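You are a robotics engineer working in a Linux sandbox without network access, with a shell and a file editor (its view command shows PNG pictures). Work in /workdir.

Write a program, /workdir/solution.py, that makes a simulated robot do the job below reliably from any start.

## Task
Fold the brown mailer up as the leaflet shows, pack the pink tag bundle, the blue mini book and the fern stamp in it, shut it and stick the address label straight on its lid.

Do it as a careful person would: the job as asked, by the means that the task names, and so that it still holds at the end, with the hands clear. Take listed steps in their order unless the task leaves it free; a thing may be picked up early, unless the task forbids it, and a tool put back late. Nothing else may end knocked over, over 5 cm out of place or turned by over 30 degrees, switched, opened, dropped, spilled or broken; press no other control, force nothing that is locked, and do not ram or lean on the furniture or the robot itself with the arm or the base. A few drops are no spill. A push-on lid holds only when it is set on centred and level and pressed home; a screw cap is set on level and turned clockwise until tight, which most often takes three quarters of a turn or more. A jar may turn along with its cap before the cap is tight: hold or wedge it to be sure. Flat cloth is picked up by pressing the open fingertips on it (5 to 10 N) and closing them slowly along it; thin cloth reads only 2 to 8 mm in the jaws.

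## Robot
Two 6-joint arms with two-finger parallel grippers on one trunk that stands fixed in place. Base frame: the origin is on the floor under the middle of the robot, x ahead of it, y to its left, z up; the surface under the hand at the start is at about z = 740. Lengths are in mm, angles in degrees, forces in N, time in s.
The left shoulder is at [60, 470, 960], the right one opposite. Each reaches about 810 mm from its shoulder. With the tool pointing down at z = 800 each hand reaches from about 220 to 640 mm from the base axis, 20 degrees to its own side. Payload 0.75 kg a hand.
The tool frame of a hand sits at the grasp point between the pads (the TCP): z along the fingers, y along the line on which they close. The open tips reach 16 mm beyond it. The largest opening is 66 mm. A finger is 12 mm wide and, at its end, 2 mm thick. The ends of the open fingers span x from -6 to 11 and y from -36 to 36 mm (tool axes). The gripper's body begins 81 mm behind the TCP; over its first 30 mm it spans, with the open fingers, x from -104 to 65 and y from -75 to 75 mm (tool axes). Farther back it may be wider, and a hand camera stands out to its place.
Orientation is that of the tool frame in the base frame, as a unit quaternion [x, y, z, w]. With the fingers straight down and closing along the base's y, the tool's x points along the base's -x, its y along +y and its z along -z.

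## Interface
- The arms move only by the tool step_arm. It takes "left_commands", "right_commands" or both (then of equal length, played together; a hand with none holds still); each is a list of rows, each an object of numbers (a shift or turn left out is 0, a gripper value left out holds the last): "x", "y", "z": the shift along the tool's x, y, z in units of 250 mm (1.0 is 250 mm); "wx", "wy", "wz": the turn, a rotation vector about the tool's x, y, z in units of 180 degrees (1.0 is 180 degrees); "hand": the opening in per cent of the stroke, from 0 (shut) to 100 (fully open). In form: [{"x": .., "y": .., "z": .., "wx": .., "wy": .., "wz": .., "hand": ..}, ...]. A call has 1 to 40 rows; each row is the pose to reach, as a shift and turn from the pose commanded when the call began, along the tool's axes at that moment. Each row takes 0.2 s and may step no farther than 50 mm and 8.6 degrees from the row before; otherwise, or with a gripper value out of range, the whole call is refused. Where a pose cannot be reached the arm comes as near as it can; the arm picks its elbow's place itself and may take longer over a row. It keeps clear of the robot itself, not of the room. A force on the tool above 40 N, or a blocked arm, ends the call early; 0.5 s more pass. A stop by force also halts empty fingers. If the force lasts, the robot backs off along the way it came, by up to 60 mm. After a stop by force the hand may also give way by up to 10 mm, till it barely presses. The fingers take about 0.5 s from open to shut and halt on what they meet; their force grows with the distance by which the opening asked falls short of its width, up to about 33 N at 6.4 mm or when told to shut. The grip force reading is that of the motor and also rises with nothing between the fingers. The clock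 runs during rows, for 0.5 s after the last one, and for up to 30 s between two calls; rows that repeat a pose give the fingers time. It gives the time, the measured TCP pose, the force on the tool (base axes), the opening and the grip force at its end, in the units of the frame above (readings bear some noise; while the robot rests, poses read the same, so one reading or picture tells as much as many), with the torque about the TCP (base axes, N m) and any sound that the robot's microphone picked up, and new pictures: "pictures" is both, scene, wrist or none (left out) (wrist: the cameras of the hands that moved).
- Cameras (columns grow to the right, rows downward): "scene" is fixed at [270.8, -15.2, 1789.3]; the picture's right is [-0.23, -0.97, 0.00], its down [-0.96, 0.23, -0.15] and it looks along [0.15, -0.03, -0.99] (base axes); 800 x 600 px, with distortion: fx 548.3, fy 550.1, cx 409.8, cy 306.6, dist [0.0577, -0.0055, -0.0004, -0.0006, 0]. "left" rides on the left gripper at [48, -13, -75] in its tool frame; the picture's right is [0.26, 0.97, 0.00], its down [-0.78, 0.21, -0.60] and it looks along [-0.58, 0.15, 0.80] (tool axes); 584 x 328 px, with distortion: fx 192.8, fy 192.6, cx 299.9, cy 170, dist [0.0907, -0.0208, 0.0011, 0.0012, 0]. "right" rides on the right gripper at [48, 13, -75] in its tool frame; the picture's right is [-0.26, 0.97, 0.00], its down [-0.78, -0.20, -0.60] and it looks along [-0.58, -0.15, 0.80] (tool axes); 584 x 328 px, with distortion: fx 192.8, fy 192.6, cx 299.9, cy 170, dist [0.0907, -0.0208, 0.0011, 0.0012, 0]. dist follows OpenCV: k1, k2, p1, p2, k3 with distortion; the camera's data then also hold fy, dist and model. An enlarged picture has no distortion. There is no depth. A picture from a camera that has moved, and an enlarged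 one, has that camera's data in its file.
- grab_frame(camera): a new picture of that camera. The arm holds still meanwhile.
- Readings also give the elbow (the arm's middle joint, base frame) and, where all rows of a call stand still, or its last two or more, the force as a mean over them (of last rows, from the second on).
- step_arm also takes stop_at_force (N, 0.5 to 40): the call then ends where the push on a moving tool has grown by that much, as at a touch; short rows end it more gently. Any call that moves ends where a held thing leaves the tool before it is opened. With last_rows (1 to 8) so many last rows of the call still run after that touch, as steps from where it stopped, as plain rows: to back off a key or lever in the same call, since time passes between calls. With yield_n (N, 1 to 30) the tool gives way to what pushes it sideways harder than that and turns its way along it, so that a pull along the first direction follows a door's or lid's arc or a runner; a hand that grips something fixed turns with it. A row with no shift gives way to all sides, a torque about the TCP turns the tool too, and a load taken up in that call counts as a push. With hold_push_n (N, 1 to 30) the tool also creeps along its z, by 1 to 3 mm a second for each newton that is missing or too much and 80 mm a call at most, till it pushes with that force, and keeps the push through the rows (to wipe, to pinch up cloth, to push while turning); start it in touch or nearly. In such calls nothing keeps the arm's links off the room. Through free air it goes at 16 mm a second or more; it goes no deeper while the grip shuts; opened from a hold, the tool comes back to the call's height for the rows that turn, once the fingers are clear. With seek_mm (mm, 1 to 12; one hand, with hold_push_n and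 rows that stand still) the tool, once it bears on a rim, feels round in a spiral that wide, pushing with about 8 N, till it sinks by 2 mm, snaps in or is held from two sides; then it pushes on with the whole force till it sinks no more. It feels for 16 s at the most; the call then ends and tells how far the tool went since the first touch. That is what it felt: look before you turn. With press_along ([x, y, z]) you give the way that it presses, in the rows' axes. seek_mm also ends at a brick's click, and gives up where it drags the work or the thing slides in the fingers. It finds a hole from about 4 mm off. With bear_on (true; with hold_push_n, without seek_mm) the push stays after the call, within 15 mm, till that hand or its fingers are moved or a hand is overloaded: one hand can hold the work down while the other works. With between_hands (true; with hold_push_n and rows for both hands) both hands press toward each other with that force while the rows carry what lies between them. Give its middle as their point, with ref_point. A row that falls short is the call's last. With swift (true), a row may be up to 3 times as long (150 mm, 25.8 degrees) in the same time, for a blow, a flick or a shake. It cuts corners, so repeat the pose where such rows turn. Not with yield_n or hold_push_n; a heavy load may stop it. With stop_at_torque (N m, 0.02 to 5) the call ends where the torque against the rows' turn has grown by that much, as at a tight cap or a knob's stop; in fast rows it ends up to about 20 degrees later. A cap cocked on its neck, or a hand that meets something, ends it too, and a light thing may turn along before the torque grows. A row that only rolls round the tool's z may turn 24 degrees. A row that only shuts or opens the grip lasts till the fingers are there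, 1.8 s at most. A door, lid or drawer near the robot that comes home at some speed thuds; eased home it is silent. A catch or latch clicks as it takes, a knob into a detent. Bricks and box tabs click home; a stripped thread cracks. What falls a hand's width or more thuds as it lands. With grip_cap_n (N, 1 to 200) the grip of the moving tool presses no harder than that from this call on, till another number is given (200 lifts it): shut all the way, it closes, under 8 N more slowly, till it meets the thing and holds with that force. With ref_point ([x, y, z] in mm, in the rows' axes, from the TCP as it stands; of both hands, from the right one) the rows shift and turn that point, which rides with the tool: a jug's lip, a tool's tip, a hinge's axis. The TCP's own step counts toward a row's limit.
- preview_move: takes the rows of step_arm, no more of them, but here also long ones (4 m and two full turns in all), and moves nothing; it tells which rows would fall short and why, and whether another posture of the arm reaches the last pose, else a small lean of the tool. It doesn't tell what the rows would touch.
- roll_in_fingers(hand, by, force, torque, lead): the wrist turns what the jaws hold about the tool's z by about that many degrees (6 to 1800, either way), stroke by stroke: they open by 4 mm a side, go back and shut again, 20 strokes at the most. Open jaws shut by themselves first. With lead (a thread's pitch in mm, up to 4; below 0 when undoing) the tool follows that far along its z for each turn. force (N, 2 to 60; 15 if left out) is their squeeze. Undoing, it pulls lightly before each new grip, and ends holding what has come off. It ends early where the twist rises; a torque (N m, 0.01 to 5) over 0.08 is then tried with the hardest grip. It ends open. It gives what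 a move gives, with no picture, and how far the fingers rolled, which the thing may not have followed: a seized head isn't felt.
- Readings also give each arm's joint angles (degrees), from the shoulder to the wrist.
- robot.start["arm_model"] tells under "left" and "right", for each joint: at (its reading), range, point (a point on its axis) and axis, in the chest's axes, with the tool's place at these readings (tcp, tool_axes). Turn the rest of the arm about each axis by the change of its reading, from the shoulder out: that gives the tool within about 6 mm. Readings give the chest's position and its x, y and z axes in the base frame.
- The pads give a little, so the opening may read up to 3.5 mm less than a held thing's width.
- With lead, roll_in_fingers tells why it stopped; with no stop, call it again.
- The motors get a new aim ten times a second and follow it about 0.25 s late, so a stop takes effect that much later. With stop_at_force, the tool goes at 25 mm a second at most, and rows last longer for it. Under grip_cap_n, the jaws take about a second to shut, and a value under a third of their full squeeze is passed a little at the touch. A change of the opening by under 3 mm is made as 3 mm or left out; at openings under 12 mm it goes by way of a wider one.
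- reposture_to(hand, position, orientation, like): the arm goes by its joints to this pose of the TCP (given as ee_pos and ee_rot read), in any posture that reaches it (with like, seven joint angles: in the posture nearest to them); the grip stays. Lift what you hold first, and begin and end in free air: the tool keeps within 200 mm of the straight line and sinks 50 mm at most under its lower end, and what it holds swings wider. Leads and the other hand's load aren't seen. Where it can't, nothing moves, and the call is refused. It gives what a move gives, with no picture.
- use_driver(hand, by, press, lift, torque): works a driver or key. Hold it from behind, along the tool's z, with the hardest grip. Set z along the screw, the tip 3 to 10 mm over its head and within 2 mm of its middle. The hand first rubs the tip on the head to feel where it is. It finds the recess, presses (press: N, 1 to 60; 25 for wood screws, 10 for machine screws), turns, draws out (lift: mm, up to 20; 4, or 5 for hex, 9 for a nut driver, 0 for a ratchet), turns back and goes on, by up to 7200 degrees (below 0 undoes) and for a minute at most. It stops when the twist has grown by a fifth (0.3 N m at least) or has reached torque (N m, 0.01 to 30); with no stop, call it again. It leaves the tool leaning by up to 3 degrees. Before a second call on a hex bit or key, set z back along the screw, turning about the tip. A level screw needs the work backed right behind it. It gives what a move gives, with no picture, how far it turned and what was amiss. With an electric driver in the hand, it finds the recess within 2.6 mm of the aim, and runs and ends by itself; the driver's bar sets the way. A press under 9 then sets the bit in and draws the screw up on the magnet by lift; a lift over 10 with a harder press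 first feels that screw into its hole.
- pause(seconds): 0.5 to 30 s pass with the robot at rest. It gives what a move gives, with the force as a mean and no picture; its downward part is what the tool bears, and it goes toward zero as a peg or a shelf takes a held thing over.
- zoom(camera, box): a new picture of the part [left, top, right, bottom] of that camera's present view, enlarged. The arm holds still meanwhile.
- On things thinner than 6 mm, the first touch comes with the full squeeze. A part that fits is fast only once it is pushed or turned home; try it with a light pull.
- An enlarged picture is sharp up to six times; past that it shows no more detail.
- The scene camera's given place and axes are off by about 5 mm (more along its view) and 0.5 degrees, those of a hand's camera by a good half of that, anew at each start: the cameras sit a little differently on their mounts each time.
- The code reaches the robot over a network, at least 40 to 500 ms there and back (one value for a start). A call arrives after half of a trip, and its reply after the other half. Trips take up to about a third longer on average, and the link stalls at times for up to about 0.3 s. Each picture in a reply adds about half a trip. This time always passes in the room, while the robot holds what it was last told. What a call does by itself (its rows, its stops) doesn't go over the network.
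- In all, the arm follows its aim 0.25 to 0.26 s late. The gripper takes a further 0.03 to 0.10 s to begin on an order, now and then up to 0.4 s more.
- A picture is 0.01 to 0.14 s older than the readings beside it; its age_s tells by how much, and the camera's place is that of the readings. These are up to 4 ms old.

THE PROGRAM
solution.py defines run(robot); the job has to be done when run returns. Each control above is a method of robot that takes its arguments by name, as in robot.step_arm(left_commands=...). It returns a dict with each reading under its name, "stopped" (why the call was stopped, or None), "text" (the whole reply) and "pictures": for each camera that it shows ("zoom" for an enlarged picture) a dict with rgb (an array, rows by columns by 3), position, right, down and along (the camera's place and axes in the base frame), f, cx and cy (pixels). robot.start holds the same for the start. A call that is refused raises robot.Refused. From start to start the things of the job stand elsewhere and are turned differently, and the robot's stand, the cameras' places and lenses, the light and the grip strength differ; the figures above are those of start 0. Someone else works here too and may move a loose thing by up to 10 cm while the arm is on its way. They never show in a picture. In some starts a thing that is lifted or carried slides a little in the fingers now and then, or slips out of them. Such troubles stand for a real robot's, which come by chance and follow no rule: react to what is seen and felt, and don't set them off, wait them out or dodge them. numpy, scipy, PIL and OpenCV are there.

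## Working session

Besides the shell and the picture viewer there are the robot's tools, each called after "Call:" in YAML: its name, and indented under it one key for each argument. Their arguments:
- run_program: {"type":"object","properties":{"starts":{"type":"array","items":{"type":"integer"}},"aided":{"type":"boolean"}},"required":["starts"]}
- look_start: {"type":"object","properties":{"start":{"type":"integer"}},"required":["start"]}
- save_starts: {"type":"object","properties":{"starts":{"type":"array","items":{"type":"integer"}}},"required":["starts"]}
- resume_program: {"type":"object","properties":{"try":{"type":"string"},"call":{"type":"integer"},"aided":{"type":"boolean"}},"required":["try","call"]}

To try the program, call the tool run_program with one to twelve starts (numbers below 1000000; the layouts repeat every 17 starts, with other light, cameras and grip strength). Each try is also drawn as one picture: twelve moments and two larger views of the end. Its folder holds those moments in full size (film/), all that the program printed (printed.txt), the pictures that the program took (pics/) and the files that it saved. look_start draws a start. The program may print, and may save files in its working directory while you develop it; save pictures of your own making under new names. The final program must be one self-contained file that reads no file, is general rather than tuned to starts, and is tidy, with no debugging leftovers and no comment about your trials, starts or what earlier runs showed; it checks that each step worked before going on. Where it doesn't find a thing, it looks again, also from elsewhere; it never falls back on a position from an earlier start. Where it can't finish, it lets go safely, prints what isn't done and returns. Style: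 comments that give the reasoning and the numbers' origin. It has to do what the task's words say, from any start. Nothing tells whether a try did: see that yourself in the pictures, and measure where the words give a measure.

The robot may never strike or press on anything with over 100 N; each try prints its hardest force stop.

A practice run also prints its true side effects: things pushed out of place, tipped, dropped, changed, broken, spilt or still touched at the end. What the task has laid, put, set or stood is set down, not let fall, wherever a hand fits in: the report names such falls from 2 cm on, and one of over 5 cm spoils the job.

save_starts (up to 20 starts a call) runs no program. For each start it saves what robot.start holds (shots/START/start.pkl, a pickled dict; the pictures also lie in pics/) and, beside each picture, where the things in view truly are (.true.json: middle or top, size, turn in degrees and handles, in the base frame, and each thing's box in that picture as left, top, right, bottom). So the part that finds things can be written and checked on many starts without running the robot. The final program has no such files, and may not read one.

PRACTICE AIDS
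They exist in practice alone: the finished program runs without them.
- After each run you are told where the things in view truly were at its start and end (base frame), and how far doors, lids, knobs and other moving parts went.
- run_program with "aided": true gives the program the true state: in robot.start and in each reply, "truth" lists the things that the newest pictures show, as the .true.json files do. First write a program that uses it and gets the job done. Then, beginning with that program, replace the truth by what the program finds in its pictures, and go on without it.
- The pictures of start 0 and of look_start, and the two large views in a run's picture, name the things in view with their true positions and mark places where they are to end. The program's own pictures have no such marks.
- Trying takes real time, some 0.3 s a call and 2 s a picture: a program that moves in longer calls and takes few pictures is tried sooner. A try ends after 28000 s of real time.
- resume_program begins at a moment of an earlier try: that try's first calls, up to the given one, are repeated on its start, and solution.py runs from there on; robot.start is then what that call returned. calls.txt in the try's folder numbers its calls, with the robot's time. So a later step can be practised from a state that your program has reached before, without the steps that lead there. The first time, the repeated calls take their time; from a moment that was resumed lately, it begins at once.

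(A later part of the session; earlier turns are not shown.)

```bash
cd /workdir; ls; ls src runs
```

```text
__pycache__
dev.py
e1.py
e10.py
e11.py
e12.py
e13.py
e14.py
e15.py
e16.py
e17.py
e2.py
e3.py
e4.py
e5.py
e6.py
e7.py
e8.py
e9.py
exp_lib.py
fitarm.py
g.py
k.py
kin0.py
lib0.py
lib1.py
mk.sh
mock.py
p.sh
pics
runs
shots
solution.py
src
start0
t1.py
t2.py
t3.py
t4.py
t5.py
util.py
view
runs:
002_start0
003_start0
004_start11
005_start11
006_start11
006_start2
007_start11
008_start11
009_start11
010_start11
011_start11
012_start11
013_start11
014_start11
014_start16
014_start2
015_start11
015_start16
015_start2
016_start16
017_start16
018_start16
019_start16
020_start16
021_start16
022_start16
023_start16
024_start16
025_start16
026_start16
027_start16
028_start16

src:
a_base.py
b_model.py
c_view.py
d_arm.py
e_fit.py
f_survey.py
```

```bash
cd /workdir; cat src/a_base.py src/b_model.py src/d_arm.py
```

```text
import numpy as np
import cv2
from scipy.spatial.transform import Rotation as Rot

X, Y, Z = np.eye(3)
TABLE = 740.0           # height of the table top, from the task


def vec(*x):
    return np.array(x, float)


def unit(v):
    v = np.asarray(v, float)
    return v / np.linalg.norm(v)


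def turn(rotvec):
    """Rotation matrix of a rotation vector in degrees."""
    return cv2.Rodrigues(np.radians(np.asarray(rotvec, float)))[0]


def turn_of(R):
    """Rotation vector of a matrix, in degrees."""
    return np.degrees(Rot.from_matrix(R).as_rotvec())


def axes(z, y):
    """Tool orientation with the fingers along z, closing as nearly as possible along y."""
    z = unit(z)
    y = unit(np.asarray(y, float) - z * np.dot(y, z))
    return np.column_stack([np.cross(y, z), y, z])


def cosd(a):
    return np.cos(np.radians(a))


def sind(a):
    return np.sin(np.radians(a))


def wrap(a, period=360.0):
    return (a + period / 2) % period - period / 2


def pointing(heading, tilt, roll=0.0):
    """Tool axes for fingers that point to this compass heading, tilt degrees below the level.

    With no roll the jaws close on a level line and the camera hangs under the hand.
    """
    return turn(Z * heading) @ turn(Y * (tilt - 90)) @ np.diag([-1.0, 1, -1]) @ turn(Z * roll)


# ---------------------------------------------------------------- the mailer
# Mailer axes: u from the front wall to the back wall, v to the left, w up from the table;
# the origin is under the middle of the bottom. Measures are those of the flat blank, in mm.
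CARD = 3.0


def mirrored(half):
    return half + [(u, -v) for u, v in reversed(half)]


def build_panels():
    """name: (parent, point on the crease, axis of folding, outline), parents first."""
    panels = {
        'bottom': (None, (0, 0), Z, mirrored([(-61.5, 93.3), (61.5, 93.3)])),
        'front': ('bottom', (-61.5, 0), Y, mirrored(
            [(-61.5, 90), (-134, 90), (-134, 11), (-127, 8), (-124, 2)])),
        'back': ('bottom', (61.5, 0), -Y, mirrored([(61.5, 90), (134.5, 90)])),
        'lid': ('back', (134.5, 0), -Y, mirrored([(134.5, 82), (255, 82)])),
        'flap': ('lid', (255, 0), -Y, mirrored(
            [(255, 77), (300, 77), (310, 74.3), (317.3, 67), (320, 57)])),
    }
    ear = [(65.3, 89.7), (65.5, 143), (69.5, 146.5), (116.6, 146.5), (130.1, 122.2), (133, 89.7)]
    wing = [(137.3, 81.7), (139.5, 92), (143.7, 101.9), (156.4, 117.8), (171, 131.8),
            (187.9, 145.2), (224.9, 145.2), (246.4, 81.7)]
    for s, n in ((1, 'L'), (-1, 'R')):
        def side(points, su=1):
            return [(su * u, s * v) for u, v in points]
        panels['front ear ' + n] = ('front', (0, s * 89.7), s * X, side(ear, -1))
        panels['back ear ' + n] = ('back', (0, s * 89.7), s * X, side(ear))
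        panels['wing ' + n] = ('lid', (0, s * 81.7), s * X, side(wing))
        panels['outer ' + n] = ('bottom', (0, s * 93.3), s * X, side(
            [(-62.7, 93.3), (-62.7, 166.5), (62.7, 166.5), (62.7, 93.3)]))
        panels['top ' + n] = ('outer ' + n, (0, s * 166.5), s * X, side(
            [(-59.3, 166.5), (-59.3, 173.1), (59.3, 173.1), (59.3, 166.5)]))
        panels['inner ' + n] = ('top ' + n, (0, s * 173.1), s * X, side(
            [(-59.3, 173.1), (-56.1, 243.4), (-44, 243.4), (-43, 246.4), (-23, 246.4), (-22, 243.4),
             (22, 243.4), (23, 246.4), (43, 246.4), (44, 243.4), (56.1, 243.4), (59.3, 173.1)]))
    return panels


PANELS = build_panels()
NAMES = list(PANELS)
SLOTS = [[(su * u, sv * v) for u, v in ((20, 84.4), (45.4, 84.4), (45.4, 89.2), (20, 89.2))]
         for su in (1, -1) for sv in (1, -1)]


def flat_cell(u, v):
    """Row and column of a point of the blank in FLAT, whose cells are half a millimetre wide."""
    return (np.clip(np.rint(2 * (u + 150)), 0, 979).astype(int),
            np.clip(np.rint(2 * (v + 260)), 0, 1039).astype(int))


def build_flat():
    flat = np.full((980, 1040), -1, np.int16)
    shapes = [(i, p[3]) for i, p in enumerate(PANELS.values())] + [(-1, s) for s in SLOTS]
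    for i, outline in shapes:
        row, col = flat_cell(*np.array(outline, float).T)
        cv2.fillPoly(flat, [np.column_stack([col, row]).astype(np.int32)], i)
    return flat


FLAT = build_flat()     # which panel each point of the blank belongs to


def build_rims(step=4.0):
    """Points along all cut edges and creases: panel, place, outward normal, whether cut."""
    rims = []
    shapes = [(i, p[3]) for i, p in enumerate(PANELS.values())] + [(0, s) for s in SLOTS]
    for i, outline in shapes:
        outline = np.array(outline, float)
        for a, b in zip(outline, np.roll(outline, -1, 0)):
            length = np.linalg.norm(b - a)
            count = int(length / step) if length > 7 else 0
            for k in range(count):
                p = a + (b - a) * (k + 0.5) / count
                n = vec(a[1] - b[1], b[0] - a[0]) / length
                if FLAT[flat_cell(*(p - 1.2 * n))] != i:
                    n = -n
                beyond = FLAT[flat_cell(*(p + 1.2 * n))]
                if beyond != i:
                    rims.append((i, *p, *n, beyond < 0))
    rims = np.array(rims)
    zero = np.zeros(len(rims))
    return (rims[:, 0].astype(int), np.column_stack([rims[:, 1:3], zero + CARD / 2]),
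            np.column_stack([rims[:, 3:5], zero]), rims[:, 5] > 0)


RIM_PANEL, RIM_POINT, RIM_NORMAL, RIM_CUT = build_rims()


class Mailer:
    """Where the mailer lies and how far each crease is folded, in degrees."""

    def __init__(self, x, y, yaw, folds=None):
        self.x, self.y, self.yaw = x, y, yaw
        self.folds = {name: 0.0 for name in NAMES}
        self.folds.update(folds or {})

    def copy(self, folds=None):
        return Mailer(self.x, self.y, self.yaw, {**self.folds, **(folds or {})})

    @property
    def R(self):
        return turn(Z * self.yaw)

    def at(self, u, v, w):
        return vec(self.x, self.y, TABLE) + self.R @ vec(u, v, w)

    def local(self, p):
        return (p - vec(self.x, self.y, TABLE)) @ self.R

    def frames(self):
        """Per panel, the turn and shift that take its points from the flat blank to the room."""
        frames = {}
        for name, (parent, crease, axis, _) in PANELS.items():
            if parent is None:
                frames[name] = (self.R, vec(self.x, self.y, TABLE))
            else:
                R, t = frames[parent]
                Q, c = turn(axis * self.folds[name]), vec(*crease, CARD / 2)
                frames[name] = (R @ Q, t + R @ (c - Q @ c))
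        return (np.array([f[0] for f in frames.values()]), np.array([f[1] for f in frames.values()]))

    def point(self, name, u, v, w=CARD / 2):
        """Where a point of the flat blank now is."""
        Rs, ts = self.frames()
        i = NAMES.index(name)
        return Rs[i] @ vec(u, v, w) + ts[i]

    def hits(self, eye, targets):
        """First panel on each line from eye through a target, and how far along (1: the target)."""
        first, nearest = np.full(len(targets), -1), np.full(len(targets), np.inf)
        for i, (R, t) in enumerate(zip(*self.frames())):
            start, along = (eye - t) @ R, (targets - eye) @ R
            face = CARD if start[2] > CARD / 2 else 0.0
            s = (face - start[2]) / np.where(np.abs(along[:, 2]) < 1e-9, 1e-9, along[:, 2])
            p = start + s[:, None] * along
            hit = (FLAT[flat_cell(p[:, 0], p[:, 1])] == i) & (s > 0) & (s < nearest)
            first[hit], nearest[hit] = i, s[hit]
        return first, nearest


# ---------------------------------------------------------------- arms
JOINTS = [0, 1, 3, 4, 5, 6]     # of the seven readings, the third is not a joint
TIP = vec(2, 0, 16)             # middle of the shut fingertips, in tool axes
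STIFFNESS = vec(0.9, 4.6, 4.0, 0.3, 1.2, 0.2)       # of the joints, N m for each degree


class Failed(Exception):
    """A step did not work."""


class Arm:
    """Kinematics of one arm. Joint angles are as the motors read them; poses are true ones."""

    def __init__(self, side, start):
        model = start['arm_model'][side]
        chest = vec(*start['chest position'])
        self.side, self.sign = side, 1 if side == 'left' else -1
        self.home = np.array(model['at'])[JOINTS]
        self.range = np.array(model['range'])[JOINTS]
        self.points = np.array(model['point'])[JOINTS] + chest
        self.axes = np.array([unit(a) for a in np.array(model['axis'])[JOINTS]])
        self.tool = (vec(*model['tcp']) + chest, Rot.from_matrix(np.array(model['tool_axes']).T).as_matrix())
        self.offsets = np.zeros(6)      # true joint angles less their readings
        self.mount = np.zeros(6)        # turn and shift of the camera on its mount
        self.q = self.home.copy()       # last reading
        self.aim = self.home.copy()     # where the joints are meant to be
        self.told = self.tool           # the pose last commanded
        self.way = np.zeros(6)          # which way each joint last turned
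        self.trim = np.zeros(6)         # what the model of the lag misses
        self.opening = 100.0
        self.push = np.zeros(3)         # the force that the fingertips are to exert

    def chain(self, q):
        """Joint axes, points on them and the tool pose for these angles."""
        R, t, joint_axes, points = np.eye(3), np.zeros(3), [], []
        for axis, point, angle in zip(self.axes, self.points, q - self.home):
            joint_axes.append(R @ axis)
            points.append(R @ point + t)
            Q = turn(axis * angle)
            t = t + R @ (point - Q @ point)
            R = R @ Q
        return np.array(joint_axes), np.array(points), R @ self.tool[0] + t, R @ self.tool[1]

    def pose(self, q=None):
        """True place of the fingertips' middle and the tool's axes."""
        _, _, p, R = self.chain((self.q if q is None else q) + self.offsets)
        return p + R @ TIP, R

    def solve(self, tip, R, q):
        """Joint angles near q for this pose, or None if it is out of reach."""
        q = q + self.offsets
        for _ in range(40):
            joint_axes, points, p, now = self.chain(q)
            p = p + now @ TIP
            miss = np.r_[tip - p, 200 * np.radians(turn_of(R @ now.T))]
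            if np.abs(miss).max() < 0.02:
                return q - self.offsets
            J = np.vstack([np.cross(joint_axes, p - points).T, 200 * joint_axes.T])
            step = np.degrees(np.linalg.solve(J.T @ J + 4 * np.eye(6), J.T @ miss))
            q = q + step * min(1, 20 / np.abs(step).max())
        return None

    def postures(self, tip, R):
        """All elbow-up joint angles within the joints' ranges that give this pose."""
        wrist = tip - 216 * R[:, 2] - self.points[1]
        heading = np.degrees(np.arctan2(wrist[1], wrist[0])) * self.axes[0][2]
        found = []
        for roll in (0, 90, 180, -90):
            q = self.solve(tip, R, vec(heading, 25, 90, roll, 50, 0))
            if q is not None:
                q = wrap(q)
                for c in (q, wrap(q * vec(1, 1, 1, 1, -1, 1) + vec(0, 0, 0, 180, 0, 180))):
                    c = self.solve(tip, R, c)
                    if c is not None and self.margin(c) > 0:
                        found.append(c)
                break
        return found

    def room(self, q, poses):
        """The least margin on the way from q through these poses; below zero if one is out of reach."""
        least = self.margin(q)
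        for tip, R, *_ in poses:
            start, now = self.pose(q)
            for part in (0.25, 0.5, 0.75, 1):
                q = self.solve(start + (tip - start) * part, turn(turn_of(R @ now.T) * part) @ now, q)
                if q is None:
                    return -99
                least = min(least, self.margin(q))
        return least

    def margin(self, q):
        """Degrees left to the nearest end of a joint's range; the elbow locks straight near 11."""
        return min((q - self.range[:, 0]).min(), (self.range[:, 1] - q).min(), q[2] - 20)

    def lag(self, q):
        """How far each joint sags under the arm's weight, and how far friction holds it back.

        The links weigh about 0.8, 0.9 and 0.85 kg; the joints give 0.15 degrees for each N m.
        """
        joint_axes, points, p, R = self.chain(q)
        torque = np.zeros(6)
        for kg, centre, joints in ((0.8, 0.45 * points[1] + 0.55 * points[2], 2),
                                   (0.9, (points[2] + points[4]) / 2, 3),
                                   (0.85, p + R @ vec(8, 0, -120), 6)):
            moments = np.cross(centre - points[:joints], -0.00981 * kg * Z)
            torque[:joints] += np.sum(moments * joint_axes[:joints], 1)
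        return 0.15 * torque, vec(0.3, 0.24, 0.25, 0.25, 0.17, 0.35) + 0.07 * np.abs(torque)

    def order(self, q):
        """The pose to command so that the joints come to rest at q, exerting self.push."""
        change = q - self.aim
        # Below 0.04 degrees a joint is not worth dragging through its band of friction.
        self.way = np.where(np.abs(change) > 0.04, np.sign(change), self.way)
        self.aim = q
        sag, band = self.lag(q)
        joint_axes, points, p, R = self.chain(q)
        strain = np.cross(joint_axes, p + R @ TIP - points) @ self.push / 1000 / STIFFNESS
        return self.chain(q - sag + self.way * band + strain + self.trim)[2:]


class Robot:
    """Both arms, moved by waypoints (fingertip place, tool axes, opening in per cent, push)."""

    def __init__(self, link):
        self.link = link
        self.left, self.right = self.arms = [Arm(side, link.start) for side in ('left', 'right')]
        self.note(link.start)

    def note(self, reply):
        self.reply = reply
        for arm in self.arms:
            arm.q = np.array(reply[arm.side + '_joint angles'])[JOINTS]
            arm.read = (vec(*reply[arm.side + '_ee_pos']), Rot.from_quat(reply[arm.side + '_ee_rot']).as_matrix())
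            arm.width = reply[arm.side + '_gripper_width']
            arm.force = vec(*reply[arm.side + '_contact_force'])
        return reply

    def plan(self, paths, step):
        """Joint angles and opening for each row, the hands passing their waypoints together."""
        state = {arm: (*arm.pose(arm.aim), arm.opening, arm.push) for arm in paths}
        rows = {arm: [] for arm in paths}
        q = {arm: arm.aim for arm in paths}
        for i in range(max(len(path) for path in paths.values())):
            goal = {}
            for arm, path in paths.items():
                given = list(path[i]) if i < len(path) else []
                goal[arm] = [old if new is None else new for old, new in zip(state[arm], given + [None] * 4)]
            turns = {arm: turn_of(goal[arm][1] @ state[arm][1].T) for arm in paths}
            # Room is left below a row's limits of 50 mm and 8.6 degrees for the lag's sake.
            count = max(int(np.ceil(max(np.linalg.norm(goal[arm][0] - state[arm][0]) / step,
                                        np.linalg.norm(goal[arm][3] - state[arm][3]) / 3,
                                        np.linalg.norm(turns[arm]) / 5, 1) - 1e-6)) for arm in paths)
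            for arm in paths:
                tip, R, _, push = state[arm]
                for part in np.arange(1, count + 1) / count:
                    q[arm] = arm.solve(tip + (goal[arm][0] - tip) * part, turn(turns[arm] * part) @ R, q[arm])
                    if q[arm] is None or arm.margin(q[arm]) < 0:
                        raise Failed('the %s hand cannot reach %s' % (arm.side, np.round(goal[arm][0])))
                    rows[arm].append((q[arm], goal[arm][2], push + (goal[arm][3] - push) * part))
            state = goal
        return rows

    def move(self, paths, step=25, **options):
        """Play the waypoints of one hand or both, at most step mm a row."""
        rows = self.plan(paths, step)
        for first in range(0, len(next(iter(rows.values()))), 40):
            commands = {}
            for arm in rows:
                p0, R0 = arm.told
                commands[arm.side + '_commands'] = lines = []
                for q, arm.opening, arm.push in rows[arm][first:first + 40]:
                    arm.told = p, R = arm.order(q)
                    numbers = np.r_[R0.T @ (p - p0) / 250, turn_of(R0.T @ R) / 180, arm.opening]
                    lines.append(dict(zip(('x', 'y', 'z', 'wx', 'wy', 'wz', 'hand'), map(float, numbers))))
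            self.note(self.link.step_arm(**commands, **options))
            if self.reply['stopped']:
                for arm in rows:
                    arm.told, arm.aim, arm.way, arm.push = arm.read, arm.q, np.zeros(6), np.zeros(3)
                raise Failed(self.reply['stopped'])

    def swing(self, arm, tip, R, later=()):
        """Go by the joints, through free air, into a posture that leaves room for the later poses."""
        options = arm.postures(tip, R)
        if not options:
            raise Failed('the %s hand cannot reach %s' % (arm.side, np.round(tip)))
        q = max(options, key=lambda c: min(arm.room(c, later), 15) - abs(c[3]) / 100 + (c[4] > 0))
        self.repose(arm, q)

    def repose(self, arm, q, splits=3):
        """Go to these joint angles; where the robot finds no way, go by way of their half."""
        start = arm.q
        arm.aim, arm.trim, arm.push = start, np.zeros(6), np.zeros(3)
        p, R = arm.order(q)
        try:
            self.note(self.link.reposture_to(hand=arm.side, position=p.tolist(), like=np.insert(q, 2, 0).tolist(),
                                             orientation=Rot.from_matrix(R).as_quat().tolist()))
            arm.told = p, R
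        except self.link.Refused as refusal:
            arm.aim = start
            if not splits:
                raise Failed(str(refusal))
            self.repose(arm, (start + q) / 2, splits - 1)
            self.repose(arm, q, splits - 1)

    def settle(self, *arms, within=1.0):
        """In free air: trim the command until the fingertips are where they are meant to be."""
        for _ in range(3):
            off = [arm for arm in arms if np.linalg.norm(arm.pose()[0] - arm.pose(arm.aim)[0]) > within]
            if not off:
                return
            paths = {}
            for arm in off:
                paths[arm] = [arm.pose(arm.aim)]
                sag, band = arm.lag(arm.aim)
                # A joint that was dragged to the end of its band shows what the model misses.
                arm.trim += np.where((arm.aim - arm.q) * arm.way > 0, arm.aim - arm.q, 0)
                arm.aim = arm.q
            self.move(paths)
```

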